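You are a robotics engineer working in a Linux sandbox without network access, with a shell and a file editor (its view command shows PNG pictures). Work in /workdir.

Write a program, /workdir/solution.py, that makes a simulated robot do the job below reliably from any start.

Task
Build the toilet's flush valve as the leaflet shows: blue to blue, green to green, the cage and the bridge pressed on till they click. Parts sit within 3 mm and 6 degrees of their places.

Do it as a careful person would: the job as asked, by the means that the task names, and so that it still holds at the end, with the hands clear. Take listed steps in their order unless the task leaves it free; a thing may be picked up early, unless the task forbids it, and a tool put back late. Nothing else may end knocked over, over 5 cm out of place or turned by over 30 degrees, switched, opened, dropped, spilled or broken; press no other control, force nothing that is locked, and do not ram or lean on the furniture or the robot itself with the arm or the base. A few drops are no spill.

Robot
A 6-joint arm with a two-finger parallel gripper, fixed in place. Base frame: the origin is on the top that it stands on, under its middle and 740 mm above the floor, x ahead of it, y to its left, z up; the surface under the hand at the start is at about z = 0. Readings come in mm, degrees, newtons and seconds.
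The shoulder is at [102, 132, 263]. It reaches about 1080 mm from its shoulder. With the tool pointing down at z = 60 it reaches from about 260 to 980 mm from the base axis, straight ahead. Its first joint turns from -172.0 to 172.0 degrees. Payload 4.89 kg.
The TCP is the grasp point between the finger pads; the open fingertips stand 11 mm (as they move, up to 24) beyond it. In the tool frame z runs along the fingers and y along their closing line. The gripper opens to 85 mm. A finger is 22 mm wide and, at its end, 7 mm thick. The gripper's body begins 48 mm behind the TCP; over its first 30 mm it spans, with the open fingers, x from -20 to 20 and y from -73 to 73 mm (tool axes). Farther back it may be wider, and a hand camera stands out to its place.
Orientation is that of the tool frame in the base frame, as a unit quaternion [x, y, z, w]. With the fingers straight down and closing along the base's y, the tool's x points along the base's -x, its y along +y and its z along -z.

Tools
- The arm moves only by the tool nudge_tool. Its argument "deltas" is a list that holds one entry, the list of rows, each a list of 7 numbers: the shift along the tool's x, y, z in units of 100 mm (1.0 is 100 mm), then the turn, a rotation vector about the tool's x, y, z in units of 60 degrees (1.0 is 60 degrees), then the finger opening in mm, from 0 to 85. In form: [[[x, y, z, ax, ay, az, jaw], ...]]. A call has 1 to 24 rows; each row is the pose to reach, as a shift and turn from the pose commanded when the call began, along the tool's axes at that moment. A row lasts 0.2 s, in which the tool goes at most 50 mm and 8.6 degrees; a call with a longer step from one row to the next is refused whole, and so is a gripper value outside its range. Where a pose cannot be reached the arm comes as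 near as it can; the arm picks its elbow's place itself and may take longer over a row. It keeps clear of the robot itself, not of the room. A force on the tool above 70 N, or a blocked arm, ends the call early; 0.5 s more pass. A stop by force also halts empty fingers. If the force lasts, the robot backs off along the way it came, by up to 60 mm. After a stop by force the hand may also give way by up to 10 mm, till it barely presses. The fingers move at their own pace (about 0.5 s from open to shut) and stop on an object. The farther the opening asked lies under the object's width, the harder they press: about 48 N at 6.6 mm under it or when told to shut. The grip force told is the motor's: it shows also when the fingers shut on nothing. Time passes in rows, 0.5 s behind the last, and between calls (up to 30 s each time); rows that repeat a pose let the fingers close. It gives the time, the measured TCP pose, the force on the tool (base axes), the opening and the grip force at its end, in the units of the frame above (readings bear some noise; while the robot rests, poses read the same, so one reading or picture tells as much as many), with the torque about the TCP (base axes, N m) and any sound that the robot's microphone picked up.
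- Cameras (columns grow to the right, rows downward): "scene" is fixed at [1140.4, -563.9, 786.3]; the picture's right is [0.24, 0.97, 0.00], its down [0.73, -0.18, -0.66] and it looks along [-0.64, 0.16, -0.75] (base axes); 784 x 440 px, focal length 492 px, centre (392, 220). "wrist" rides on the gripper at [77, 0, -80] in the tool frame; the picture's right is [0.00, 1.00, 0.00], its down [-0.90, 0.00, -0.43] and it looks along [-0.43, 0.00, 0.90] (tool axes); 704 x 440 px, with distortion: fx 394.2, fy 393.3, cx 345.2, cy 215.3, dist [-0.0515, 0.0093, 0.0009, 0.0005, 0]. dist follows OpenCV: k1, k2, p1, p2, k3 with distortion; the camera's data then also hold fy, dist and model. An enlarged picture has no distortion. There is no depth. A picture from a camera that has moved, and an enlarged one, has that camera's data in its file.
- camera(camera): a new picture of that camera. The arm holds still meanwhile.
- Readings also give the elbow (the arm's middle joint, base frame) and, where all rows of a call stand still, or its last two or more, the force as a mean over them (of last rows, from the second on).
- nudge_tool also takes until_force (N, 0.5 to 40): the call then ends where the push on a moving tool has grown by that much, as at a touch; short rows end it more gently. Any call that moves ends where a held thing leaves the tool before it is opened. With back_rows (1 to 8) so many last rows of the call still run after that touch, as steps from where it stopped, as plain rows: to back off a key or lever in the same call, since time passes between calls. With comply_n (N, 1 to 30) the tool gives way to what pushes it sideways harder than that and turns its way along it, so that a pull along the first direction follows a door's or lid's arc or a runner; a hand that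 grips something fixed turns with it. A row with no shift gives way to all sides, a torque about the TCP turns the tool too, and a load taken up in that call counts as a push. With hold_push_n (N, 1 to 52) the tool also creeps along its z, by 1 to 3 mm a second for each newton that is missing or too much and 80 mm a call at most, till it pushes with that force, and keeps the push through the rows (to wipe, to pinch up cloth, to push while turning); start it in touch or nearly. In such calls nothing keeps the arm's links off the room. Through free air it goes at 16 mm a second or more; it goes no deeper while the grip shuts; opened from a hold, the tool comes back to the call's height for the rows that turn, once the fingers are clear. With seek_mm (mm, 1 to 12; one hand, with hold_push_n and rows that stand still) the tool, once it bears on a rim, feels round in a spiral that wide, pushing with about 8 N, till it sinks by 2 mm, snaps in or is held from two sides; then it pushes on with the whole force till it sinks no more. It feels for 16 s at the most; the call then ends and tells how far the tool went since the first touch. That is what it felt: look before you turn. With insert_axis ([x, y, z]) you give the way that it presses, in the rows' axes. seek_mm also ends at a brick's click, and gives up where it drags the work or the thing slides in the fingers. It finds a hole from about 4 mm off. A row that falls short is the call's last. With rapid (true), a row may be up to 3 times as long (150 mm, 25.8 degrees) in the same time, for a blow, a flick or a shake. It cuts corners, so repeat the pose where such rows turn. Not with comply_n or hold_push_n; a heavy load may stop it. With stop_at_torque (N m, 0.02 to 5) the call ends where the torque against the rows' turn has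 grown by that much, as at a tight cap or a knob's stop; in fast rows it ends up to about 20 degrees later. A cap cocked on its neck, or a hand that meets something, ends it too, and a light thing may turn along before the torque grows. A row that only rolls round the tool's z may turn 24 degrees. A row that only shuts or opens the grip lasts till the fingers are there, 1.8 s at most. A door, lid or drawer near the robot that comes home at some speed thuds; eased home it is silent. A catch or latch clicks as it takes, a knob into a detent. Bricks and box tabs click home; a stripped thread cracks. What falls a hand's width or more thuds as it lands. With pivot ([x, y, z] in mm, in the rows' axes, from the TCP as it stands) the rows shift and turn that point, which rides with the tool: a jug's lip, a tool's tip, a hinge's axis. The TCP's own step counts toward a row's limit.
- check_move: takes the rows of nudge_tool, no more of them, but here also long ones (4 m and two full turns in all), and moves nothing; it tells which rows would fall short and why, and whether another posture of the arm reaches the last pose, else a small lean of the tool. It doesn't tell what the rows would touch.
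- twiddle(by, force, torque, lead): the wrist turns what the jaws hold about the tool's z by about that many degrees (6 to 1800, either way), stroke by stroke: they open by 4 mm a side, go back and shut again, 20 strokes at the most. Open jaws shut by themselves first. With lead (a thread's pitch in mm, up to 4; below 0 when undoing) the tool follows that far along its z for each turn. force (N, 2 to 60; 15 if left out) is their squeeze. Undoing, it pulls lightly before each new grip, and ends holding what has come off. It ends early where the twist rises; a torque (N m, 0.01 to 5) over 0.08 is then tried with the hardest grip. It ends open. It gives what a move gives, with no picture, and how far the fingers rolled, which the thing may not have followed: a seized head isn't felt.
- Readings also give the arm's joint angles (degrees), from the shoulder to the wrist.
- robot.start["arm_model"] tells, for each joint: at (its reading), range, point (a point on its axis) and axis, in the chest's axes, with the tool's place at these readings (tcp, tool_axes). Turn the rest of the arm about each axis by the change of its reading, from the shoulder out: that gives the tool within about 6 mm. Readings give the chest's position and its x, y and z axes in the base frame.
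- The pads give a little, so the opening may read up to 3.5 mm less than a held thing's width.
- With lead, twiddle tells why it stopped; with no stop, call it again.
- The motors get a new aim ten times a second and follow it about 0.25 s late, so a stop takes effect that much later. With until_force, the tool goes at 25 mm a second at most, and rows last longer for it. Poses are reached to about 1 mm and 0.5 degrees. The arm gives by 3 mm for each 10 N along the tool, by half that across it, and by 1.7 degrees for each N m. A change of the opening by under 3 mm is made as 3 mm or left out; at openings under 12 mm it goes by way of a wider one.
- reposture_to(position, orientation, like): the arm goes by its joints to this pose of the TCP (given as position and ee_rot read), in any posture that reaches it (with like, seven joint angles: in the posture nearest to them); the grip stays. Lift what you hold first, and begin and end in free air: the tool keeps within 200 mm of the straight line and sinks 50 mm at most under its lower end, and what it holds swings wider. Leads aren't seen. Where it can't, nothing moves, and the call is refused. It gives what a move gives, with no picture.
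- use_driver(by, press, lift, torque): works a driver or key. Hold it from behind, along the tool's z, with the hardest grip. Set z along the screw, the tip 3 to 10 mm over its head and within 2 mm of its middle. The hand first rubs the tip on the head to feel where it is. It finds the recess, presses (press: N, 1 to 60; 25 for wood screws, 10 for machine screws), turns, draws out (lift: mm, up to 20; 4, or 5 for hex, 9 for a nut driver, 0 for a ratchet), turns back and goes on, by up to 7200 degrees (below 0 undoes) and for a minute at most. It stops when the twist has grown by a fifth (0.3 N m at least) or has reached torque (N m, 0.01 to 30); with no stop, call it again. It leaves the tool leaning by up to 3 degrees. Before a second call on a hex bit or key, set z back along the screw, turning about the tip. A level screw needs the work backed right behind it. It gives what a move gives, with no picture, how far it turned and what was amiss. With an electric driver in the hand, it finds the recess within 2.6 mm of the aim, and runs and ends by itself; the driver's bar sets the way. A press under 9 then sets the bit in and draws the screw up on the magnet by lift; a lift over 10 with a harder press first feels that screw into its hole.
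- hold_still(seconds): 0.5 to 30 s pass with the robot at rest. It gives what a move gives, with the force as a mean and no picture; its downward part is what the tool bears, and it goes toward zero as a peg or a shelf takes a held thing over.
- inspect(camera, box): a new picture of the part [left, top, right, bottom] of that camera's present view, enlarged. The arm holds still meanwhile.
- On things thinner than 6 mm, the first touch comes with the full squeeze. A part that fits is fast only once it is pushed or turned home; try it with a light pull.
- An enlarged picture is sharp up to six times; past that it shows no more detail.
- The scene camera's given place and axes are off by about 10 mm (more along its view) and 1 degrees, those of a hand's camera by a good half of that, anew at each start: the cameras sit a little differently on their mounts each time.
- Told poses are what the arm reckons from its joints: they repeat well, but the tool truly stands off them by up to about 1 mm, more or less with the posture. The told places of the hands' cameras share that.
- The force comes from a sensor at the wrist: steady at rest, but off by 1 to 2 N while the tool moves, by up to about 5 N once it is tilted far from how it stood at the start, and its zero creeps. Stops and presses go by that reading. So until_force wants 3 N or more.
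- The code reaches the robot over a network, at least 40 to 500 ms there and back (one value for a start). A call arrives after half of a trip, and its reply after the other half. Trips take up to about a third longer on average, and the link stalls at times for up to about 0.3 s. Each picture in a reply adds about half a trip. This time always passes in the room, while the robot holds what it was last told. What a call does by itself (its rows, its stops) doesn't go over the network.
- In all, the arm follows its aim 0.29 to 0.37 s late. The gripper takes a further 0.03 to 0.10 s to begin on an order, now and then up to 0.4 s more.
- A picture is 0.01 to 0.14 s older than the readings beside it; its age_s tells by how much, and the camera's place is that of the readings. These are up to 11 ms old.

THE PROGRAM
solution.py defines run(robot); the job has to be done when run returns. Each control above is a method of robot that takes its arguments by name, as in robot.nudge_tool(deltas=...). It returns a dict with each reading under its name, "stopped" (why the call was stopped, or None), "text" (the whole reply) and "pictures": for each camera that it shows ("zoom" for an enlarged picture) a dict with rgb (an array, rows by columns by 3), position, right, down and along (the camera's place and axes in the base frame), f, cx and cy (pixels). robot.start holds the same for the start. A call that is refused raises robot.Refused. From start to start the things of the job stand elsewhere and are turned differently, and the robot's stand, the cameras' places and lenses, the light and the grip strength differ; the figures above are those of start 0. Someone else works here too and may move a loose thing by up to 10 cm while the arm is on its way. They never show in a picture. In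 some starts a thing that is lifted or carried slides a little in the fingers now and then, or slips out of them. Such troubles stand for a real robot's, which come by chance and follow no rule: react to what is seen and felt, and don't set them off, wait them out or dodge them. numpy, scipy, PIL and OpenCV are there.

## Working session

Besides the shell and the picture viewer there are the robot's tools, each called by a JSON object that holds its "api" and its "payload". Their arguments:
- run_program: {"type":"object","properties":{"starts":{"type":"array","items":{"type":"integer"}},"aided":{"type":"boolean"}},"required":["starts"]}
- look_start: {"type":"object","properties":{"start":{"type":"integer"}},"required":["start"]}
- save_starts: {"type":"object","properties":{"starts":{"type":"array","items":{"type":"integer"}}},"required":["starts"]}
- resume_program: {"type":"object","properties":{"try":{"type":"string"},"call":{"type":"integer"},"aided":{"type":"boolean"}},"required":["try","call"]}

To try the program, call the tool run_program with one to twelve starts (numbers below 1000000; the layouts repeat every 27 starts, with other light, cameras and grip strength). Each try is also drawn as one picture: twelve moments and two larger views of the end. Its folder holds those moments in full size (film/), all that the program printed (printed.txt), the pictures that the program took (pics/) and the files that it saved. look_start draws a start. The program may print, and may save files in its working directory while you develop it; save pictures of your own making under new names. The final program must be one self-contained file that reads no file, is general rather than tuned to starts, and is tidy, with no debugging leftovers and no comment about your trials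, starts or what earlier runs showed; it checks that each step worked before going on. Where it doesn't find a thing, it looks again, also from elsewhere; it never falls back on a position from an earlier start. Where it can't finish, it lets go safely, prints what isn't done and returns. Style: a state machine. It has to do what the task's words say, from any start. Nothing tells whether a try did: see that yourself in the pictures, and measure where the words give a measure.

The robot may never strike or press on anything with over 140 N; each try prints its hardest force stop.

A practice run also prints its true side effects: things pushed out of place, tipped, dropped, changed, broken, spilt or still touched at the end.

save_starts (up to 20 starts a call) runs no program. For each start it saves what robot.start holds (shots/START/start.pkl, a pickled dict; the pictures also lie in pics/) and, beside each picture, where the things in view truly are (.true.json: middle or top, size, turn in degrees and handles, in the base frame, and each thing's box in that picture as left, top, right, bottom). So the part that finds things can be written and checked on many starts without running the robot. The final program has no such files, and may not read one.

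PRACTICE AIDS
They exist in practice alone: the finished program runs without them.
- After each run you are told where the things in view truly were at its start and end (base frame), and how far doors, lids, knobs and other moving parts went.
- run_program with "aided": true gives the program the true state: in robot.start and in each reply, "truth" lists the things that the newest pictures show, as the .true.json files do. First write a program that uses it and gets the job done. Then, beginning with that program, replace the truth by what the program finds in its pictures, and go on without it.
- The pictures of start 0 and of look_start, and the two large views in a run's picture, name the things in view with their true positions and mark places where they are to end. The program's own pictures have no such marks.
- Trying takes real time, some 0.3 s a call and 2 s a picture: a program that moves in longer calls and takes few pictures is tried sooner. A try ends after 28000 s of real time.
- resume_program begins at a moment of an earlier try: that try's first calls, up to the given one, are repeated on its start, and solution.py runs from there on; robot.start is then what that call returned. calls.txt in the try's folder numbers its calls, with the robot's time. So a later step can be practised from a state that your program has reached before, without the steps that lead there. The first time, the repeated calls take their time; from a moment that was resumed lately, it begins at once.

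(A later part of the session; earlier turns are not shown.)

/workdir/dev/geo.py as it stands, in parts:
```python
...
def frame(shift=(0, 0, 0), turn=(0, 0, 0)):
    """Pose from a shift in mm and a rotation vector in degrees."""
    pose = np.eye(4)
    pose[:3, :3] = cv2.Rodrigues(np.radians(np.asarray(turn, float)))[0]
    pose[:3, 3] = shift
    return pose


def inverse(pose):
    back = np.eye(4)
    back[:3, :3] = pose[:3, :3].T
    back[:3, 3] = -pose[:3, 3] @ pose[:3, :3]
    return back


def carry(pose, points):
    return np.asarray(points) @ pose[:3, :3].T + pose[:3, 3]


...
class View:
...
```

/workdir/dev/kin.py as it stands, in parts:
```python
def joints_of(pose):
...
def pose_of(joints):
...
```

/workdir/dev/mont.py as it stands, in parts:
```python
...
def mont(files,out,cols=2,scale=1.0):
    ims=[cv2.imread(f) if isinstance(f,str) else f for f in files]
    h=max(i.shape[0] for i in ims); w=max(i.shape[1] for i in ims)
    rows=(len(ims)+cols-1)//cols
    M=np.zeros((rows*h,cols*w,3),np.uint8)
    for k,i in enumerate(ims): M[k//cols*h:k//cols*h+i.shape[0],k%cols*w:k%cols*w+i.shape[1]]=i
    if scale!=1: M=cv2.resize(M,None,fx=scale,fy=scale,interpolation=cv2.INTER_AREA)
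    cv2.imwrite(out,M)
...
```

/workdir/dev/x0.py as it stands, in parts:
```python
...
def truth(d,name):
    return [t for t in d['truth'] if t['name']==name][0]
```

```bash
cd /workdir && cat dev/collect.py dev/mont.py dev/fitdim.py dev/fit_parts.py
```

```text
import numpy as np, cv2
from scipy.spatial.transform import Rotation

X, Y, Z = np.eye(3)


def unit(v):
    v = np.asarray(v, float)
    return v / (np.linalg.norm(v, axis=-1, keepdims=True) + 1e-12)


def frame(shift=(0, 0, 0), turn=(0, 0, 0)):
    """Pose from a shift in mm and a rotation vector in degrees."""
    pose = np.eye(4)
    pose[:3, :3] = cv2.Rodrigues(np.radians(np.asarray(turn, float)))[0]
    pose[:3, 3] = shift
    return pose


def inverse(pose):
    back = np.eye(4)
    back[:3, :3] = pose[:3, :3].T
    back[:3, 3] = -pose[:3, 3] @ pose[:3, :3]
    return back


def carry(pose, points):
    return np.asarray(points) @ pose[:3, :3].T + pose[:3, 3]


class Shape:
    """A body made of turned pieces (axis along z), boxes and marks drawn on them."""

    def __init__(self):
        self.bands, self.boxes, self.curves = [], [], []

    def ring(self, x, y, z, r):
        a = np.linspace(0, 2 * np.pi, 40, endpoint=False)
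        c, s = np.cos(a), np.sin(a)
        self.curves.append((np.c_[x + r * c, y + r * s, z + 0 * a], np.c_[-s, c, 0 * a]))
        return self

    def line(self, a, b, n=12):
        a, b = np.array(a, float), np.array(b, float)
        t = (np.arange(n)[:, None] + 0.5) / n
        self.curves.append((a + t * (b - a), np.tile(unit(b - a), (n, 1))))
        return self

    def turned(self, colour, profile, x=0.0, y=0.0):
        for (r0, z0), (r1, z1) in zip(profile, profile[1:]):
            self.bands.append((x, y, r0, z0, r1, z1, colour))
        for r, z in dict.fromkeys(profile):
            if r > 0:
                self.ring(x, y, z, r)
        return self

    def box(self, colour, low, high, edges=True):
        low, high = np.array(low, float), np.array(high, float)
        self.boxes.append((low, high, colour))
        if edges:
            for k in range(3):
                for pick in ((0, 0), (0, 1), (1, 0), (1, 1)):
                    a = np.where(np.insert(pick, k, 0), high, low)
                    b = np.where(np.insert(pick, k, 1), high, low)
                    self.line(a, b)
        return self

    def outline(self, eye):
        points, tangents = map(list, zip(*self.curves))
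        t = (np.arange(8) + 0.5) / 8
        for x, y, r0, z0, r1, z1, _ in self.bands:
            if r0 == r1:
                toward = np.arctan2(eye[1] - y, eye[0] - x)
                half = np.arccos(min(1.0, r0 / (np.hypot(eye[0] - x, eye[1] - y) + 1e-9)))
                for a in (toward - half, toward + half):
                    points.append(np.c_[x + r0 * np.cos(a) + 0 * t, y + r0 * np.sin(a) + 0 * t, z0 + t * (z1 - z0)])
                    tangents.append(np.tile(Z, (8, 1)))
        return np.vstack(points), np.vstack(tangents)

    def cast(self, eye, rays):
        depth, seen = np.full(len(rays), np.inf), np.full(len(rays), -1)

        def keep(t, ok, colour):
            ok = ok & (t > 0) & (t < depth)
            depth[ok], seen[ok] = t[ok], colour

        dx, dy, dz = (rays + 1e-12).T
        for x, y, r0, z0, r1, z1, colour in self.bands:
            ex, ey, ez = eye[0] - x, eye[1] - y, eye[2] - z0
            if z0 == z1:
                t = -ez / dz
                r = np.hypot(ex + t * dx, ey + t * dy)
                keep(t, (r - r0) * (r - r1) <= 0, colour)
                continue
            k = (r1 - r0) / (z1 - z0)
            a = dx * dx + dy * dy - (k * dz) ** 2
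            b = ex * dx + ey * dy - (r0 + k * ez) * k * dz
            root = b * b - a * (ex * ex + ey * ey - (r0 + k * ez) ** 2)
            for sign in (-1, 1):
                t = (-b + sign * np.sqrt(np.abs(root))) / a
                z = ez + t * dz
                keep(t, (root > 0) & (z * (z - z1 + z0) <= 0), colour)
        for low, high, colour in self.boxes:
            a, b = (low - eye) / (rays + 1e-12), (high - eye) / (rays + 1e-12)
            t = np.minimum(a, b).max(1)
            keep(t, t <= np.maximum(a, b).min(1), colour)
        return depth, seen


class View:
    def __init__(self, picture):
        self.rgb = picture["rgb"]
        self.told = np.eye(4)
        self.told[:3] = np.column_stack([picture[k] for k in ("right", "down", "along", "position")])
        self.told[:3, :3] = Rotation.from_matrix(self.told[:3, :3]).as_matrix()
        self.f = picture["f"]
        self.centre = np.array([picture["cx"], picture["cy"]]) - 0.5
        self.size = np.array(self.rgb.shape[1::-1])
        self.tone = cv2.GaussianBlur(np.log(self.rgb.astype(np.float32) + 25), (0, 0), 0.8)

    def project(self, points):
        return points[..., :2] / np.maximum(points[..., 2:], 1) * self.f + self.centre


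def sample(image, pixels):
    pixels = pixels.astype(np.float32)
    return cv2.remap(image, pixels[..., 0], pixels[..., 1], cv2.INTER_LINEAR, borderMode=cv2.BORDER_REPLICATE)


def visible(view, shape, pose):
    eye = inverse(pose)[:3, 3]
    points, tangents = shape.outline(eye)
    span = np.linalg.norm(points - eye, axis=1)
    pixels = view.project(carry(pose, points))
    along = view.project(carry(pose, points + 0.1 * tangents)) - pixels
    normals = unit(np.c_[-along[:, 1], along[:, 0]])
    rays = unit(points - eye)
    side = unit(np.cross(rays, tangents))
    d = [shape.cast(eye, unit(points + s * side - eye))[0] for s in (-0.15, 0.15)]
    ok = (np.maximum(*d) > span - 0.6) & (np.minimum(*d) > span - 4)& ((pixels > 3) & (pixels < view.size - 4)).all(1)
    ok &= np.linalg.norm(along, axis=1) > 0.02 * view.f / span
    return points, pixels, normals, span, ok


def edges(view, pixels, normals, sigma):
    """Offset (px) and weight of the picture's edge near each point."""
    reach = max(3.0, 3 * sigma)
    t = np.linspace(-reach, reach, int(2 * reach / max(0.5, reach / 20)) + 1)
    step = t[1] - t[0]
    line = pixels[:, None] + t[None, :, None] * normals[:, None]
    h = max(1.0, step) * normals[:, None]
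    g = np.linalg.norm(sample(view.tone, line + h) - sample(view.tone, line - h), axis=2)
    peak = (g[:, 1:-1] >= g[:, :-2]) & (g[:, 1:-1] > g[:, 2:])
    bend = np.minimum(g[:, :-2] - 2 * g[:, 1:-1] + g[:, 2:], -1e-6)
    at = t[1:-1] + step * np.clip(0.5 * (g[:, :-2] - g[:, 2:]) / bend, -1, 1)
    w = peak * np.clip(g[:, 1:-1] - 0.04, 0, 0.4) * np.exp(-0.5 * (at / sigma) ** 2)
    total = w.sum(1)
    return (w * at).sum(1) / (total + 1e-9), total / (total + 0.05)
def joints_of(pose):
    z = pose[:3, 2]
    wrist = pose[:3, 3] - 242 * z - (60, 0, 263)
    r = np.hypot(*wrist[:2])
    if r < 150:
        return None
    pan = np.arctan2(wrist[1], wrist[0]) - np.arcsin(134 / r)
    out, side = np.array([np.cos(pan), np.sin(pan), 0]), np.array([-np.sin(pan), np.cos(pan), 0])
    link = unit(np.cross(z, side))
    a, h = (wrist - 100 * link) @ out, (wrist - 100 * link)[2]
    c = (a * a + h * h - 425 ** 2 - 392 ** 2) / (2 * 425 * 392)
    if abs(c) > 1:
        return None
    elbow = np.arccos(c)
    lift = np.arctan2(a, h) - np.arctan2(392 * np.sin(elbow), 425 + 392 * c)
    pitch = lift + elbow + np.arctan2(link[2], link @ out)
    return np.degrees([pan, lift, elbow, pitch, np.arccos(z @ side), np.arctan2(pose[:3, 1] @ link, -pose[:3, 0] @ link)])


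def pose_of(joints):
    pan, lift, elbow, pitch, bend, roll = np.radians(joints)
    out, side = np.array([np.cos(pan), np.sin(pan), 0]), np.array([-np.sin(pan), np.cos(pan), 0])
    bent = lift + elbow
    link = np.cos(pitch - bent) * out + np.sin(pitch - bent) * Z
    z = np.cos(bend) * side + np.sin(bend) * np.cross(side, link)
    x = -np.cos(roll) * link - np.sin(roll) * np.cross(z, link)
    wrist = ((60, 0, 263) + 134 * side + 100 * link
             + (425 * np.sin(lift) + 392 * np.sin(bent)) * out + (425 * np.cos(lift) + 392 * np.cos(bent)) * Z)
    pose = np.eye(4)
    pose[:3] = np.column_stack([x, np.cross(z, x), z, wrist + 242 * z])
    return pose
import pickle,time
MOUNT=np.eye(4); MOUNT[:3]=np.column_stack([[0,1,0],[-.9030,0,-.4297],[-.4297,0,.9030],[76.8,0,-79.8]])
def tcp(r):
    T=np.eye(4); T[:3,:3]=Rotation.from_quat(r['ee_rot']).as_matrix(); T[:3,3]=r['position']; return T
def okq(q): return q is not None and 35<q[2]<125 and abs(q[5])<150 and q[0]>-105
def run(robot):
    last=robot.start; log=[]
    def keep(r,key,name):
        P=dict(r['pictures'][key]); P.update(name=name,truth=r.get('truth'),tcp=tcp(last),joints=last['joint angles'],grip=last['grip_width']); log.append(P)
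    keep(last,'scene','scene0')
    T={t['name']:np.array(t['centre']) for t in last['truth'] if 'centre' in t}
    a=(T['valve seal']+T['valve cage']+T['overflow tube'])/3; b=(T['blue float']+T['green float']+T['small flush button']+T['large flush button'])/4
    if np.hypot(*a[:2])<np.hypot(*b[:2]): a,b=b,a
    for name,c,roll in (('far',a,-70),('base',T['flush valve base'],10),('near',b,100)):
        c=np.array([c[0],c[1],20.]); best=None
        for yaw in range(0,360,10):
            for tilt in (-25,-15,0,10):
                P=frame(turn=[0,0,yaw])@frame(turn=[180,0,0])@frame(turn=[0,-tilt,0]); C=P@MOUNT
                P[:3,3]=c-C[:3,2]*(310+C[2,3]-20)/-C[2,2]-C[:3,3]; q=joints_of(P)
                if not okq(q) or np.hypot(P[0,3]-60,P[1,3])<380: continue
                cost=abs(q[5]-roll)+2*abs(tilt+8)
                if best is None or cost<best[0]: best=(cost,P,q)
        _,P,q=best
        try: last=robot.reposture_to(position=list(map(float,P[:3,3])),orientation=list(map(float,Rotation.from_matrix(P[:3,:3]).as_quat())),like=list(map(float,np.insert(q,2,0))))
        except robot.Refused as e: print('refused',e,q); continue
        pass
        keep(robot.inspect(camera='wrist',box=[0,0,704,440]),'zoom',name)
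        keep(robot.inspect(camera='wrist',box=[150,93,540,337]),'zoom',name+'z')
        if name=='base': keep(robot.camera(camera='scene'),'scene','scene1')
    keep(robot.camera(camera='scene'),'scene','scene2')
    pickle.dump(log,open('log.pkl','wb'))
import sys, cv2, numpy as np
def mont(files,out,cols=2,scale=1.0):
    ims=[cv2.imread(f) if isinstance(f,str) else f for f in files]
    h=max(i.shape[0] for i in ims); w=max(i.shape[1] for i in ims)
    rows=(len(ims)+cols-1)//cols
    M=np.zeros((rows*h,cols*w,3),np.uint8)
    for k,i in enumerate(ims): M[k//cols*h:k//cols*h+i.shape[0],k%cols*w:k%cols*w+i.shape[1]]=i
    if scale!=1: M=cv2.resize(M,None,fx=scale,fy=scale,interpolation=cv2.INTER_AREA)
    cv2.imwrite(out,M)
if __name__=='__main__':
    mont(sys.argv[4:],sys.argv[1],int(sys.argv[2]),float(sys.argv[3]))
import sys,pickle; sys.path.insert(0,'dev')
from geo import *
from mont import mont
np.set_printoptions(precision=2,suppress=True,linewidth=200)
def fitdims(model,x0,sig,spans=(3,2,2,1.5,1,1,.7,.5,.4,.3,.3),verbose=True):
    """model(dict)->list of (view,shape,pose in cam)"""
    keys=list(x0); x=np.array([x0[k] for k in keys],float); xi=x.copy(); s=np.array([sig.get(k,3.) for k in keys],float)
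    for sp in spans:
        items=model(dict(zip(keys,x))); obs=[]
        for v,sh,T in items:
            P,px,n,span,ok=visible(v,sh,T)
            if ok.sum()<3: obs.append(None); continue
            mm=np.median(span)/v.f
            t,w=edges(v,px[ok],n[ok],max(.8,sp/mm)); obs.append((ok,px[ok],n[ok],t*mm,w,mm))
        J=[]
        for i in range(len(x)):
            y=x.copy(); y[i]+=.02; col=[]
            for (v,sh,T),o in zip(model(dict(zip(keys,y))),obs):
                if o is None: continue
                P,_=sh.outline(inverse(T)[:3,3]); col.append(((v.project(carry(T,P[o[0]]))-o[1])*o[2]).sum(1)*o[5]/.02)
            J.append(np.concatenate(col))
        J=np.array(J).T; r=np.concatenate([o[3] for o in obs if o]); w=np.concatenate([o[4] for o in obs if o])/max(sp,.5)**2
        H=J.T@(J*w[:,None])+np.diag(1/s**2)
        x=x+np.linalg.solve(H,J.T@(w*r)-(x-xi)/s**2)
    if verbose: print('rms',np.sqrt((w*r*r).sum()/w.sum()),'support',w.mean()*.25)
    return dict(zip(keys,x))
def draw(v,sh,T,im=None,k=1,col=(0,0,255)):
    if im is None: im=cv2.resize(v.rgb[:,:,::-1],None,fx=k,fy=k,interpolation=cv2.INTER_CUBIC)
    P,px,n,span,ok=visible(v,sh,T)
    for p in px[ok]: cv2.circle(im,tuple((((p+.5)*k-.5)*16).astype(int)),14,col,-1,cv2.LINE_AA,4)
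    return im
def show(d): print({k:round(float(v),2) for k,v in d.items()})
def snap(v,sh,T,mm=14):
    """shift in the camera frame that lays the outline on the picture's edges"""
    P,px,n,span,ok=visible(v,sh,T); px,n=px[ok],n[ok]; k=v.f/np.median(span)
    t=cv2.GaussianBlur(v.tone,(0,0),max(1,.4*k)); gx=cv2.Sobel(t,-1,1,0); gy=cv2.Sobel(t,-1,0,1)
    best=(-1,0,0)
    g=np.arange(-mm,mm+.1,.6)
    for dx in g:
        q=px[None]+np.stack([dx+0*g,g],1)[:,None]*k
        e=np.linalg.norm(sample(gx,q)*n[None,:,:1]+sample(gy,q)*n[None,:,1:],axis=2)
        s=np.minimum(e,.25).mean(1); j=s.argmax()
        if s[j]>best[0]: best=(s[j],dx,g[j])
    return np.array([best[1],best[2],0])
exec(open('dev/fitdim.py').read())
L={s:pickle.load(open(f'runs/004_start{s}/log.pkl','rb')) for s in (1,6,13)}
def seal(d): return Shape().turned(0,[(d['ri'],0),(d['ro'],0),(d['ro'],d['h']),(d['ri']+d['c'],d['h']),(d['ri'],d['h']-d['c2']),(d['ri'],0)])
def tube(d): return Shape().turned(0,[(0,0),(d['rs'],0),(d['rs'],d['z0']),(d['rf'],d['z0']),(d['rf'],d['z1']),(d['rt'],d['z1']),(d['rt'],d['z2']),(d['r2'],76),(d['ri'],76),(d['ri'],10)])
def flo(d): return Shape().turned(0,[(d['ri'],0),(d['ro'],0),(d['ro'],d['h']),(d['rc'],d['h']),(d['ri'],d['zc']),(d['ri'],0)])
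def button(d): return Shape().turned(0,[(0,0),(d['rs']-1,0),(d['rs'],1),(d['rs'],d['z0']),(d['rb']-d['c'],d['z0']),(d['rb'],d['z0']+d['c']),(d['rb'],d['z1']),(d['rc'],d['z1']),(d['rc'],d['z2']),(d['r2'],d['h']),(d['rd'],d['h']),(0,d['h'])])
def cage(d):
    s=Shape().turned(0,[(d['ri'],0),(d['ro'],0),(d['ro'],d['z0']),(d['ri'],d['z0']),(d['ri'],0)])
    return s.turned(0,[(d['ri'],d['z1']),(d['ro'],d['z1']),(d['ro'],d['h']),(d['rh'],d['h']),(d['rh'],d['z2']),(d['ri'],d['z2']),(d['ri'],d['z1'])])
def bridge(d):
    s=Shape().box(0,(-d['ex'],-d['hy'],0),(d['ex'],d['hy'],d['pz']))
    s.box(1,(-d['hx'],-d['hy'],0),(-d['ex'],d['hy'],d['pz'])).box(1,(d['ex'],-d['hy'],0),(d['hx'],d['hy'],d['pz']))
    s.box(0,(d['bx0'],-d['by'],d['pz']),(d['bx1'],d['by'],d['bz'])).box(0,(d['bx0'],-d['by'],d['bz']),(d['bx1'],d['by'],d['h']))
    for x in (-d['rx'],d['rx']): s.ring(x,0,d['pz'],d['rr']).ring(x,0,0,d['ru'])
    return s.ring(d['lx'],0,d['h'],d['lr']).ring(d['sx'],0,d['h'],d['sr'])
JOBS=dict(
 seal=(seal,dict(ri=15,ro=24,h=9,c=1,c2=1),dict(ro=.05),[(6,0),(1,0),(13,0),(13,1)],'valve seal',4.5),
 tube=(tube,dict(rs=9,z0=15,rf=23,z1=18,rt=11,z2=75,r2=10,ri=8.5),dict(rf=.1),[(6,2),(6,3),(6,4),(1,2),(13,2)],'overflow tube',38),
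 flo=(flo,dict(ri=4.6,ro=18,h=28,rc=6,zc=26.5),dict(ro=.1),[(6,5),(6,6),(1,5),(1,6),(13,5),(13,6)],'blue float',14),
 large=(button,dict(rs=2.6,z0=13,rb=13.3,c=1,z1=26,rc=13.5,z2=34,r2=12.5,rd=5.3,h=35),dict(h=.1),[(6,8),(6,9),(6,10),(1,8),(1,9),(13,8),(13,9),(13,10)],'large flush button',17.5),
 small=(button,dict(rs=2.6,z0=13,rb=9.3,c=1,z1=26,rc=9.5,z2=34,r2=8.5,rd=3.8,h=35),dict(h=.1),[(6,11),(6,12),(6,13),(1,11),(1,12),(13,11),(13,12)],'small flush button',17.5),
 cage=(cage,dict(ri=25.2,ro=28.5,z0=10,z1=38,h=86,rh=12,z2=82),dict(h=.2),[(1,3),(13,4)],'valve cage',43),
 bridge=(bridge,dict(ex=66,hx=72,hy=19,pz=10,bx0=-39,bx1=39,by=18,bz=28,h=36,rx=58,rr=4.5,ru=5.5,lx=-18,lr=14.3,sx=21,sr=10.3),dict(hx=.1,h=.2),[(6,14),(6,15),(6,16),(1,14),(1,15),(1,16),(13,14),(13,15),(13,16)],'button bridge',18))
ims=[]
for job in sys.argv[1:]:
    mk,d,sig,sel,name,mid=JOBS[job]; V=[];T0=[]
    for i,(s,k) in enumerate(sel):
        P=L[s][k]; v=View(P); t=[t for q in L[s] for t in q['truth'] if t['name']==name][0]
        cands=[frame(turn=[0,0,t['yaw']])] if t['tilt']<10 else [frame(turn=[0,0,a])@frame(turn=[t['tilt'],0,0]) for a in (t['yaw'],t['yaw']+180,t['yaw']+90,t['yaw']-90)]
        if job=='bridge' and t['tilt']==90: cands=[frame(turn=[0,0,t['yaw']])@frame(turn=[a,0,0]) for a in (90,-90)]
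        best=None
        for C in cands:
            T=inverse(v.told)@frame(t['centre'])@C@frame([0,0,-mid]); T[:3,3]+=snap(v,mk(d),T)
            Q,px,n,span,ok=visible(v,mk(d),T); sc=edges(v,px[ok],n[ok],1.5)[1].mean()
            if best is None or sc>best[0]: best=(sc,T)
        V.append(v); T0.append(best[1])
        for j in range(6): d[f'v{i}_{j}']=0; sig[f'v{i}_{j}']=(3,3,4,1,1,1)[j]
    def model(d):
        sh=mk(d); return [(v,sh,frame([d[f'v{i}_{j}'] for j in range(3)])@T@frame([0,0,mid],[d[f'v{i}_{j}'] for j in range(3,6)])@frame([0,0,-mid])) for i,(v,T) in enumerate(zip(V,T0))]
    d=fitdims(model,d,sig,(1,1,.7,.7,.5,.5,.4,.3,.3,.2,.2)); print(job); show({k:v for k,v in d.items() if k[0]!='v'})
    M=model(d)
    for i in {'large':(1,6),'bridge':(0,1,3,6),'cage':(0,1)}.get(job,(1,)): ims.append(draw(*M[i])[20:420,140:560])
mont(ims,'tmp/a.png',4)
```

```bash
cd /workdir && cat > tmp/v1.py <<'E'
import sys,pickle; sys.path.insert(0,'dev')
from mont import mont
import numpy as np
def show(s,names,out,cols=3,scale=1.):
    L=pickle.load(open(f'runs/008_start{s}/log.pkl','rb'))
    return [p['rgb'][:,:,::-1] for p in L if p['name'] in names]
ims=[]
for s in (0,1,6): ims+=show(s,('far','base','near'),'')
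mont(ims,'tmp/a.png',3,0.9)
L=pickle.load(open('runs/008_start0/log.pkl','rb'))
for p in L: print(p['name'],p['rgb'].shape,round(p['f'],1),p['cx'],p['cy'],np.round(p['position']),[ (t['name']) for t in (p['truth'] or [])][:3])
print(L[0]['truth'])
E
python3 tmp/v1.py
```

```text
scene0 (440, 784, 3) 491.7 392.0 220.0 [1140. -564.  786.] ['flush valve base', 'valve seal', 'overflow tube']
far (442, 704, 3) 374.6 345.3 216.6 [ 521. -622.  390.] ['flush valve base', 'valve seal', 'overflow tube']
farz (442, 704, 3) 699.0 352.6 221.7 [ 521. -622.  389.] ['flush valve base', 'valve seal', 'overflow tube']
base (442, 704, 3) 374.6 345.3 216.6 [ 480. -291.  390.] ['flush valve base', 'valve seal', 'overflow tube']
basez (442, 704, 3) 699.0 352.6 221.7 [ 480. -291.  390.] ['flush valve base', 'valve seal', 'overflow tube']
scene1 (440, 784, 3) 491.7 392.0 220.0 [1140. -564.  786.] ['flush valve base', 'valve seal', 'overflow tube']
near (442, 704, 3) 374.6 345.3 216.6 [ 414. -322.  407.] ['flush valve base', 'valve seal', 'overflow tube']
nearz (442, 704, 3) 699.0 352.6 221.7 [ 414. -322.  407.] ['flush valve base', 'valve seal', 'overflow tube']
scene2 (440, 784, 3) 491.7 392.0 220.0 [1140. -564.  786.] ['flush valve base', 'valve seal', 'overflow tube']
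[{'name': 'flush valve base', 'centre': [568.0, -443.0, 63.0], 'size': [170.0, 110.0, 126.0], 'yaw': 63.0, 'tilt': 0, 'foot_top_z': [0.0, 126.0]}, {'name': 'valve seal', 'centre': [708.0, -674.0, 9.0], 'size': [48.0, 48.0, 9.0], 'yaw': 161.0, 'tilt': 0, 'foot_top_z': [4.0, 13.0]}, {'name': 'overflow tube', 'centre': [774.0, -630.0, 42.0], 'size': [46.0, 46.0, 76.0], 'yaw': -66.0, 'tilt': 0, 'foot_top_z': [4.0, 80.0]}, {'name': 'blue float', 'centre': [431.0, -305.0, 18.0], 'size': [38.0, 36.0, 28.0], 'yaw': -111.0, 'tilt': 0, 'foot_top_z': [4.0, 32.0]}, {'name': 'green float', 'centre': [375.0, -379.0, 18.0], 'size': [38.0, 36.0, 28.0], 'yaw': 108.0, 'tilt': 0, 'foot_top_z': [4.0, 32.0]}, {'name': 'large flush button', 'centre': [277.0, -287.0, 22.0], 'size': [27.0, 27.0, 35.0], 'yaw': -95.0, 'tilt': 0, 'foot_top_z': [4.0, 39.0]}, {'name': 'small flush button', 'centre': [293.0, -363.0, 22.0], 'size': [19.0, 19.0, 35.0], 'yaw': 70.0, 'tilt': 0, 'foot_top_z': [4.0, 39.0]}, {'name': 'valve cage', 'centre': [601.0, -650.0, 47.0], 'size': [57.0, 57.0, 86.0], 'yaw': 135.0, 'tilt': 0, 'foot_top_z': [4.0, 90.0]}, {'name': 'button bridge', 'centre': [321.0, -143.0, 29.0], 'size': [144.0, 38.0, 36.0], 'yaw': -44.0, 'tilt': 9, 'foot_top_z': [0.0, 58.0]}, {'name': 'valve top tray', 'centre': [347.0, -311.0, 11.0], 'size': [228.0, 268.0, 21.0], 'yaw': 135.0, 'tilt': 0, 'foot_top_z': [0.0, 21.0]}]
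```

View /workdir/tmp/a.png

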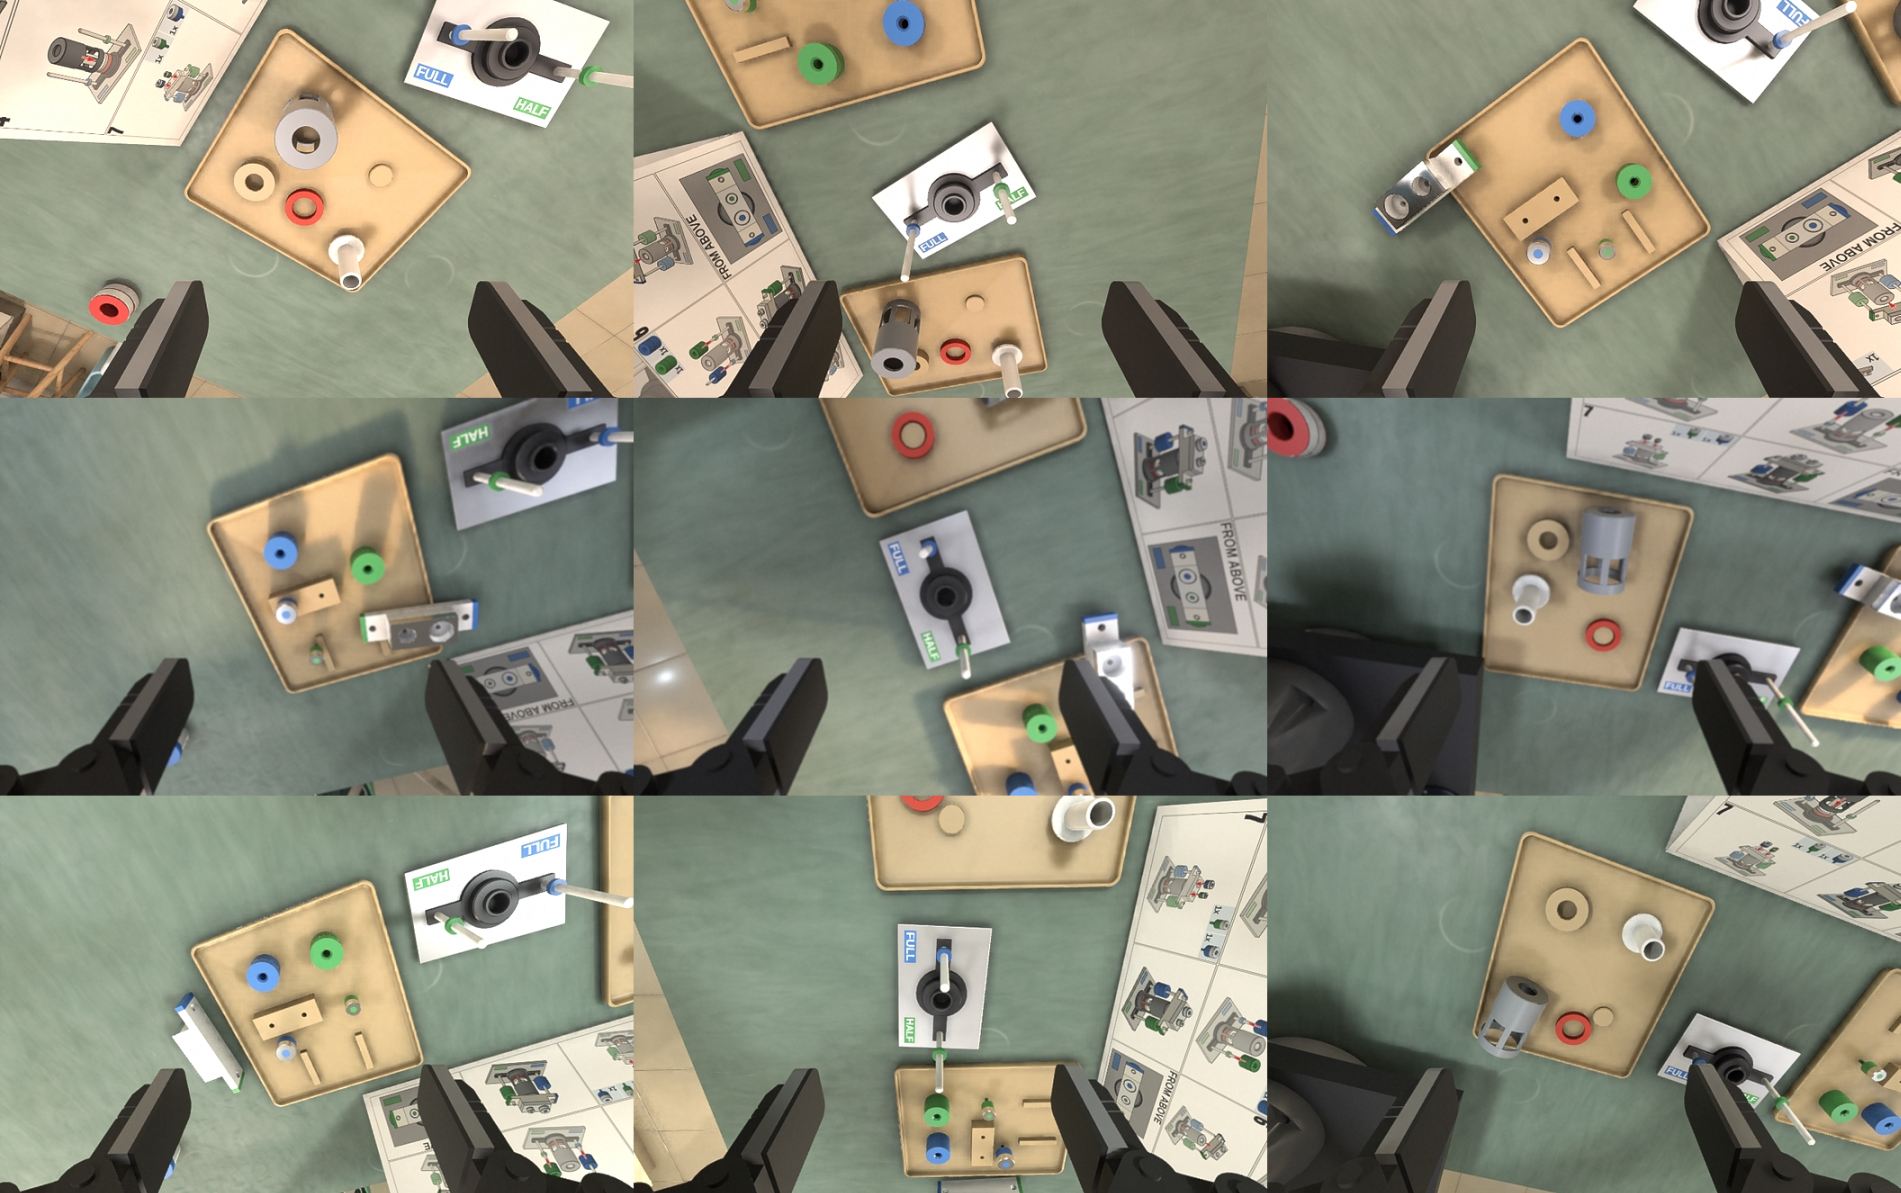

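```bash
cd /workdir && cat > dev/x1.py <<'E'
import pickle
MOUNT=np.eye(4); MOUNT[:3]=np.column_stack([[0,1,0],[-.9030,0,-.4297],[-.4297,0,.9030],[76.87,0,-79.8]])
def tcp(r):
    T=np.eye(4); T[:3,:3]=Rotation.from_quat(r['ee_rot']).as_matrix(); T[:3,3]=r['position']; return T
def rv(T): return np.degrees(cv2.Rodrigues(T[:3,:3])[0].ravel())
def tip(w): return 11+57*(np.sqrt(1-(np.sin(np.radians(40))-(85-w)/114)**2)-np.cos(np.radians(40)))
def down(p,yaw): return frame(p,[0,0,yaw])@frame(turn=[180,0,0])
class H:
    def __init__(s,robot): s.r=robot; s.last=robot.start; s.T=tcp(robot.start); s.jaw=85; s.log=[]; s.truth={}; s.see(robot.start)
    def see(s,r):
        for t in r.get('truth') or []: s.truth[t['name']]=t
    def call(s,rows,tag='',**o):
        r=s.r.nudge_tool(deltas=[[list(map(float,x)) for x in rows]],**o); s.last=r; s.T=tcp(r)
        s.log.append(dict(name='move',tag=tag,o=o,**{k:v for k,v in r.items() if k not in('pictures','truth')}))
        if tag: print(tag,r['time_s'],r['position'],'F',r['ft_force'],'w',r['grip_width'],r['grip_force'],r['stopped'],{k:v for k,v in r.items() if 'sound' in k or 'hear' in k})
        return r
    def go(s,T,step=45,turn=8,tag='',**o):
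        D=inverse(s.T)@T; v=rv(D); n=int(max(np.linalg.norm(D[:3,3])/step,np.linalg.norm(v)/turn))+1
        if n>24:
            s.go(s.T@frame(D[:3,3]/2,v/2),step,turn,**o); return s.go(T,step,turn,tag,**o)
        return s.call([[*(D[:3,3]*k/n/100),*(v*k/n/60),s.jaw] for k in range(1,n+1)],tag,**o)
    def stay(s,n=3,tag='',**o): return s.call([[0]*6+[s.jaw]]*n,tag,**o)
    def far(s,T):
        q0=joints_of(s.T); q1=joints_of(T); P=[pose_of(q0+(q1-q0)*t) for t in np.linspace(0,1,41)]
        L=sum(max(np.linalg.norm((inverse(a)@b)[:3,3])/44,np.linalg.norm(rv(inverse(a)@b))/7.5) for a,b in zip(P,P[1:])); n=int(L*1.1)+1
        P=[pose_of(q0+(q1-q0)*k/n) for k in range(1,n+1)]
        for i in range(0,n,20):
            D=[inverse(s.T)@p for p in P[i:i+20]]; s.call([[*(d[:3,3]/100),*(rv(d)/60),s.jaw] for d in D])
    def pic(s,name,box=(0,0,704,440),cam='wrist'):
        r=s.r.inspect(camera=cam,box=list(box)) if cam=='wrist' else s.r.camera(camera='scene'); s.see(r)
        P=dict(r['pictures']['zoom' if cam=='wrist' else 'scene']); P.update(name=name,truth=r.get('truth'),tcp=s.T.copy(),grip=s.last['grip_width']); s.log.append(P)
        if cam=='wrist': s.T=View(P).told@inverse(MOUNT)
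def up(T,z): T=T.copy(); T[2,3]=z; return T
def run(robot):
    h=H(robot)
    try: job(h)
    finally: pickle.dump(h.log,open('log.pkl','wb'))
def job(h):
    b=h.truth['flush valve base']; by=b['yaw']; B=frame([*b['centre'][:2],0],[0,0,by])
    def best(p,yaws,near):
        c=[(abs(joints_of(down(p,y))[5]-near),y) for y in yaws if joints_of(down(p,y)) is not None]; return min(c)[1]
    JOB=[('valve seal',48,2,7,0,29,(45,135,225,315)),('overflow tube',24,6,30,0,24.3,(45,135,225,315)),('valve cage',57,7,30,0,17,(45,135,225,315)),
         ('blue float',37,5,9,-58,39.4,(0,180)),('green float',37,5,9,58,65.4,(0,180)),('button bridge',38,7,22,0,103,(0,180)),
         ('large flush button',26.7,5,7,-20,108,(0,180)),('small flush button',18.6,5,7,20,108,(0,180))]
    h.go(up(h.T,300))
    for name,w,sq,lap,x,seat,yaws in JOB:
        t=h.truth[name]; c=np.array(t['centre'],float); ht=t['size'][2]; ht=8.4 if w==48 else ht
        others=[np.array(o['centre'][:2])-c[:2] for n,o in h.truth.items() if n!=name and 'centre' in o and n in [j[0] for j in JOB]]
        def room(y):
            d=np.array([-np.sin(np.radians(y)),np.cos(np.radians(y))]); return min(min(np.linalg.norm(o-k*d*40) for o in others for k in(1,-1)),70)
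        ys=list(range(0,360,15)); m=max(map(room,ys)); ys=[y for y in ys if room(y)>m-5]
        if 'bridge' in name: ys=[t['yaw'],t['yaw']+180]
        foot=t['foot_top_z'][0]; y=best([*c[:2],60],ys,0)
        G=down([*c[:2],foot+ht-lap+tip(w)],y)
        if 'bridge' in name:
            tr=np.array(h.truth['valve top tray']['centre'])-c; ax=np.array([np.cos(np.radians(t['yaw'])),np.sin(np.radians(t['yaw'])),0]); sg=np.sign(tr@ax)
            P=frame(c,[0,0,t['yaw']])@frame(turn=[0,-sg*t['tilt'],0])@frame([0,0,-18]); G=P@down([0,0,36-lap+tip(w)],y-t['yaw']); yaws=(y-t['yaw'],)
        h.jaw=min(85,w+20); h.far(up(G,230)); h.go(up(G,G[2,3]+60)); h.pic(name+' hover')
        h.go(up(G,G[2,3]+20)); h.go(G,5,until_force=8); h.jaw=w-sq; h.stay(4,name+' grip')
        h.go(up(h.T,h.T[2,3]+20),10); zt=ht-lap+tip(w); h.go(up(h.T,max(140+zt,h.T[2,3])))
        p=carry(B,[x,0,seat+zt]); Q=down(p,best(p,[by+a for a in yaws],joints_of(h.T)[5]))
        top={'valve seal':36,'overflow tube':46,'valve cage':101,'button bridge':127}.get(name,127 if 'float' in name else 140)
        h.far(up(Q,(140 if 'flush' not in name else 150)+zt)); h.go(up(Q,top+8+zt)); h.pic(name+' held'); h.pic(name+' heldz',(200,200,504,440)); print('  held',h.truth[name]['centre'],h.truth[name]['tilt'],np.round(h.T[:3,3],1),'zt',round(zt,1))
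        r=h.go(up(Q,Q[2,3]-(0 if 'blue' in name else 6 if 'flush' not in name else 3)),5,tag=' down',until_force=6)
        if r['stopped'] and h.T[2,3]>Q[2,3]+5:
            r=h.stay(3,' seek',hold_push_n=8,seek_mm=4); print(r['text'][:300])
            if h.T[2,3]>Q[2,3]+5: h.go(up(h.T,Q[2,3]-3),5,tag=' down2',until_force=6)
        if name in('valve cage','button bridge'):
            for f in (10,20,30,40,50):
                r=h.stay(6,' push%d'%f,hold_push_n=f)
                if 'click' in r['text']: print(r['text'][:500]); break
            h.go(up(h.T,h.T[2,3]+.01),tag=' rest')
        h.jaw=min(85,w+14); h.stay(3,' open'); h.go(up(h.T,max(h.T[2,3]+40,190))); h.pic(name+' done'); print('  done',h.truth[name]['centre'],h.truth[name]['foot_top_z'],h.truth[name]['tilt'],'base',h.truth['flush valve base']['centre'],h.truth['flush valve base']['yaw'])
        h.go(up(h.T,230))
    h.jaw=85
    for yaw,tilt,z in ((45,-10,240),(135,-30,200),(270,-30,200)):
        P=frame(turn=[0,0,by+yaw])@frame(turn=[180,0,0])@frame(turn=[0,tilt+25 if tilt==-10 else -tilt-10,0]); C=P@MOUNT
        P[:3,3]=B[:3,3]+[0,0,90]-C[:3,2]*260-C[:3,3]
        if joints_of(P) is not None and P[2,3]>185: h.far(P); h.pic('end',(120,60,584,350))
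E
cat dev/geo.py dev/kin.py dev/x1.py > solution.py && python3 -c "import solution"
```

```text
(no output)
```

{"api": "run_program", "payload": {"starts": [0,7], "aided": true}}

```text
start 0: the program crashed; ended at 1 s after 1 calls; force stops 0; side effects: none; picture: runs/009_start0/film.png
truly, at the start (base frame, mm): flush valve base middle [568.0, -443.0, 63.0], turned 63.0 degrees; valve seal middle [708.0, -674.0, 9.0], turned 161.0 degrees; overflow tube middle [774.0, -630.0, 42.0], turned -66.0 degrees; blue float middle [431.0, -305.0, 18.0], turned -111.0 degrees; green float middle [375.0, -379.0, 18.0], turned 108.0 degrees; large flush button middle [277.0, -287.0, 22.0], turned -95.0 degrees; small flush button middle [293.0, -363.0, 22.0], turned 70.0 degrees; valve cage middle [601.0, -650.0, 47.0], turned 135.0 degrees; button bridge middle [321.0, -143.0, 29.0], turned -44.0 degrees; valve top tray middle [347.0, -311.0, 11.0], turned 135.0 degrees
truly, at the end (base frame, mm): flush valve base middle [568.0, -443.0, 63.0], turned 63.0 degrees; valve seal middle [708.0, -674.0, 9.0], turned 161.0 degrees; overflow tube middle [774.0, -630.0, 42.0], turned -66.0 degrees; blue float middle [431.0, -305.0, 18.0], turned -111.0 degrees; green float middle [375.0, -379.0, 18.0], turned 108.0 degrees; large flush button middle [277.0, -287.0, 22.0], turned -95.0 degrees; small flush button middle [293.0, -363.0, 22.0], turned 70.0 degrees; valve cage middle [601.0, -650.0, 47.0], turned 135.0 degrees; button bridge middle [321.0, -143.0, 29.0], turned -44.0 degrees
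Traceback (most recent call last):
  File "solution.py", line 225, in run
    try: job(h)
         ~~~^^^
  File "solution.py", line 242, in job
    foot=t['foot_top_z'][0]; y=best([*c[:2],60],ys,0)
                               ~~~~^^^^^^^^^^^^^^^^^^
  File "solution.py", line 230, in best
    c=[(abs(joints_of(down(p,y))[5]-near),y) for y in yaws if joints_of(down(p,y)) is not None]; return min(c)[1]
                                                                                                        ~~~^^^
ValueError: min() iterable argument is empty

start 7: the program crashed; ended at 140 s after 92 calls; force stops 0; side effects: none; picture: runs/009_start7/film.png
truly, at the start (base frame, mm): flush valve base middle [280.0, -524.0, 63.0], turned 4.0 degrees; valve seal middle [254.0, -373.0, 9.0], turned -86.0 degrees; overflow tube middle [314.0, -257.0, 42.0], turned -57.0 degrees; blue float middle [257.0, -800.0, 18.0], turned 127.0 degrees; green float middle [322.0, -740.0, 18.0], turned -20.0 degrees; large flush button middle [315.0, -837.0, 26.0], turned -91.0 degrees; small flush button middle [390.0, -790.0, 22.0], turned -172.0 degrees; valve cage middle [364.0, -370.0, 47.0], turned -86.0 degrees; button bridge middle [493.0, -821.0, 27.0], turned -160.0 degrees; valve body tray middle [300.0, -325.0, 9.0], turned -86.0 degrees; flush valve leaflet middle [572.0, -534.0, 133.0], turned -90.0 degrees; valve top tray middle [321.0, -777.0, 11.0], turned -91.0 degrees
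truly, at the end (base frame, mm): flush valve base middle [280.0, -524.0, 63.0], turned 4.0 degrees; valve seal middle [280.0, -525.0, 35.0], turned -56.0 degrees; overflow tube middle [280.0, -524.0, 64.0], turned -30.0 degrees; blue float middle [222.0, -529.0, 54.0], turned 146.0 degrees; green float middle [338.0, -520.0, 80.0], turned 59.0 degrees; large flush button middle [315.0, -837.0, 26.0], turned -91.0 degrees; small flush button middle [390.0, -790.0, 22.0], turned -172.0 degrees; valve cage middle [280.0, -524.0, 61.0], turned -67.0 degrees; button bridge middle [493.0, -821.0, 27.0], turned -160.0 degrees; flush valve leaflet middle [572.0, -534.0, 133.0], turned -90.0 degrees; valve body tray middle [300.0, -325.0, 9.0], turned -86.0 degrees; valve top tray middle [321.0, -777.0, 11.0], turned -91.0 degrees
4.8] zt 75.6
 down 69.7 [280.3, -524.9, 95.3] F [-0.5, 0.2, 1.5] w 57.0 50.3 stopped in row 20: the force on the tool changed by as much as was asked; the commanded pose now lies on the row's line, as far along as the tool got {}
 push10 71.8 [280.1, -525.1, 95.1] F [-1.5, 1.9, 9.8] w 57.0 50.3 None {}
 push20 73.9 [280.4, -525.2, 94.9] F [-2.5, 3.1, 19.7] w 57.0 50.2 None {}
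 push30 76.0 [280.0, -524.7, 92.5] F [-6.5, 7.8, 29.2] w 57.0 50.8 None {'heard': 'snap'}
 push40 78.2 [281.4, -525.9, 84.1] F [-1.6, 5.4, 32.8] w 57.0 50.8 None {}
 push50 80.2 [281.8, -526.3, 77.8] F [-0.9, 8.2, 48.8] w 57.0 50.3 None {}
 rest 81.3 [281.8, -526.3, 77.7] F [-1.0, 8.1, 48.4] w 57.0 49.9 None {}
 open 83.8 [281.8, -526.3, 77.8] F [-0.3, -0.1, 0.4] w 71.7 0.1 None {}
  done [280.0, -524.0, 61.0] [18.0, 104.0] 0 base [280.0, -524.0, 63.0] 4.0
blue float grip 96.2 [256.8, -799.7, 46.0] F [0.1, -0.4, 0.8] w 36.5 29.4 None {}
  held [223.0, -528.0, 149.0] 0 [ 222.5 -527.7  177.4] zt 41.9
 down 108.1 [222.2, -529.0, 81.9] F [-0.1, 0.3, 2.7] w 36.5 29.8 None {}
 open 109.8 [222.3, -528.9, 80.8] F [-0.4, 0.0, 0.5] w 51.5 0.0 None {}
  done [222.0, -529.0, 54.0] [40.0, 68.0] 0 base [280.0, -524.0, 63.0] 4.0
green float grip 123.2 [322.0, -740.0, 46.4] F [0.1, 0.1, 0.1] w 38.1 39.6 None {}
  held [338.0, -520.0, 149.0] 0 [ 337.3 -519.5  177.5] zt 41.9
 down 135.3 [337.8, -520.4, 108.2] F [-0.7, -0.8, 1.7] w 38.1 39.6 stopped in row 16: the force on the tool changed by as much as was asked; the commanded pose now lies on the row's line, as far along as the tool got {}
 open 137.1 [338.7, -520.8, 108.1] F [-0.3, -0.1, 0.6] w 50.9 0.1 None {}
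  done [338.0, -520.0, 80.0] [66.0, 94.0] 0 base [280.0, -524.0, 63.0] 4.0
Traceback (most recent call last):
  File "solution.py", line 225, in run
    try: job(h)
         ~~~^^^
  File "solution.py", line 242, in job
    foot=t['foot_top_z'][0]; y=best([*c[:2],60],ys,0)
                               ~~~~^^^^^^^^^^^^^^^^^^
  File "solution.py", line 230, in best
    c=[(abs(joints_of(down(p,y))[5]-near),y) for y in yaws if joints_of(down(p,y)) is not None]; return min(c)[1]
                                                                                                        ~~~^^^
ValueError: min() iterable argument is empty
```

```bash
cd /workdir && cut -c1-230 runs/009_start7/printed.txt | head -24; cat > tmp/v1.py <<'E'
import sys,pickle; sys.path.insert(0,'dev')
from mont import mont
import numpy as np
L=pickle.load(open('runs/009_start7/log.pkl','rb'))
ims=[p['rgb'][:,:,::-1] for p in L if p['name']!='move' and 'green' not in p['name']]
print([(p['name'],p['rgb'].shape) for p in L if p['name']!='move'])
mont([i[:442,:704] for i in ims],'tmp/a.png',4,0.7)
for p in L:
    if p['name']=='move' and p['tag'] in(' push30',): print(p)
E
python3 tmp/v1.py
```

```text
valve seal grip 11.3 [254.4, -372.8, 26.6] F [0.1, -0.3, 0.2] w 47.4 3.0 None {}
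  held [280.0, -524.0, 45.0] 1 [ 278.9 -523.3   66.4] zt 22.8
 down 20.5 [280.2, -524.7, 48.9] F [0.1, -0.3, 0.2] w 46.7 2.9 stopped in row 5: the force on the tool changed by as much as was asked; the commanded pose now lies on the row's line, as far along as the tool got {}
 open 22.2 [280.2, -524.6, 49.1] F [-0.2, 0.0, 0.4] w 62.1 0.0 None {}
  done [280.0, -525.0, 35.0] [30.0, 39.0] 0 base [280.0, -524.0, 63.0] 4.0
overflow tube grip 34.5 [314.0, -257.4, 74.1] F [-0.2, 0.0, 0.5] w 24.0 40.0 None {}
  held [281.0, -524.0, 92.0] 0 [ 280.1 -523.7  124.2] zt 70.0
 down 45.1 [280.1, -524.5, 96.2] F [-0.4, -0.2, 1.2] w 23.7 31.8 stopped in row 8: the force on the tool changed by as much as was asked; the commanded pose now lies on the row's line, as far along as the tool got {}
 open 46.8 [280.1, -524.5, 96.2] F [-0.1, -0.3, 0.4] w 38.4 0.0 None {}
  done [280.0, -524.0, 64.0] [26.0, 102.0] 0 base [280.0, -524.0, 63.0] 4.0
valve cage grip 58.1 [364.2, -370.0, 79.8] F [-0.2, -0.4, 0.7] w 57.0 50.4 None {}
  held [280.0, -524.0, 152.0] 0 [ 279.9 -523.1  184.8] zt 75.6
 down 69.7 [280.3, -524.9, 95.3] F [-0.5, 0.2, 1.5] w 57.0 50.3 stopped in row 20: the force on the tool changed by as much as was asked; the commanded pose now lies on the row's line, as far along as the tool got {}
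 push10 71.8 [280.1, -525.1, 95.1] F [-1.5, 1.9, 9.8] w 57.0 50.3 None {}
 push20 73.9 [280.4, -525.2, 94.9] F [-2.5, 3.1, 19.7] w 57.0 50.2 None {}
 push30 76.0 [280.0, -524.7, 92.5] F [-6.5, 7.8, 29.2] w 57.0 50.8 None {'heard': 'snap'}
 push40 78.2 [281.4, -525.9, 84.1] F [-1.6, 5.4, 32.8] w 57.0 50.8 None {}
 push50 80.2 [281.8, -526.3, 77.8] F [-0.9, 8.2, 48.8] w 57.0 50.3 None {}
 rest 81.3 [281.8, -526.3, 77.7] F [-1.0, 8.1, 48.4] w 57.0 49.9 None {}
 open 83.8 [281.8, -526.3, 77.8] F [-0.3, -0.1, 0.4] w 71.7 0.1 None {}
  done [280.0, -524.0, 61.0] [18.0, 104.0] 0 base [280.0, -524.0, 63.0] 4.0
blue float grip 96.2 [256.8, -799.7, 46.0] F [0.1, -0.4, 0.8] w 36.5 29.4 None {}
  held [223.0, -528.0, 149.0] 0 [ 222.5 -527.7  177.4] zt 41.9
 down 108.1 [222.2, -529.0, 81.9] F [-0.1, 0.3, 2.7] w 36.5 29.8 None {}
[('valve seal hover', (442, 704, 3)), ('valve seal held', (442, 704, 3)), ('valve seal heldz', (442, 704, 3)), ('valve seal done', (442, 704, 3)), ('overflow tube hover', (442, 704, 3)), ('overflow tube held', (442, 704, 3)), ('overflow tube heldz', (442, 704, 3)), ('overflow tube done', (442, 704, 3)), ('valve cage hover', (442, 704, 3)), ('valve cage held', (442, 704, 3)), ('valve cage heldz', (442, 704, 3)), ('valve cage done', (442, 704, 3)), ('blue float hover', (442, 704, 3)), ('blue float held', (442, 704, 3)), ('blue float heldz', (442, 704, 3)), ('blue float done', (442, 704, 3)), ('green float hover', (442, 704, 3)), ('green float held', (442, 704, 3)), ('green float heldz', (442, 704, 3)), ('green float done', (442, 704, 3))]
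{'name': 'move', 'tag': ' push30', 'o': {'hold_push_n': 30}, 'stopped': None, 'text': "time_s: 76.0\nposition: [280.0, -524.7, 92.5]\nee_rot: [0.349, 0.937, -0.001, 0.001]\nft_force: [-6.5, 7.8, 29.2]\nmean force: [-4.98, 6.32, 26.93]\ntorque: [0.18, -0.03, 0.09]\ngrip_width: 57.0\ngrip_force: 50.8\njoint angles: [-80.9, 28.5, 0.0, 111.9, 140.6, 90.0, -39.9]\nelbow: [99.2, -199.0, 636.1]\njoints allow a turn about the tool's z of: [210.0, -130.0]\nchest position: [-0.2, -0.0, 263.1]\nchest axes: [[1.0, 0.0, 0.0003], [0.0, 1.0, -0.0005], [-0.0003, 0.0005, 1.0]]\nheard: snap", 'time_s': 76.0, 'position': [280.0, -524.7, 92.5], 'ee_rot': [0.349, 0.937, -0.001, 0.001], 'ft_force': [-6.5, 7.8, 29.2], 'mean force': [-4.98, 6.32, 26.93], 'torque': [0.18, -0.03, 0.09], 'grip_width': 57.0, 'grip_force': 50.8, 'joint angles': [-80.9, 28.5, 0.0, 111.9, 140.6, 90.0, -39.9], 'elbow': [99.2, -199.0, 636.1], "joints allow a turn about the tool's z of": [210.0, -130.0], 'chest position': [-0.2, -0.0, 263.1], 'chest axes': [[1.0, 0.0, 0.0003], [0.0, 1.0, -0.0005], [-0.0003, 0.0005, 1.0]], 'heard': 'snap'}
```

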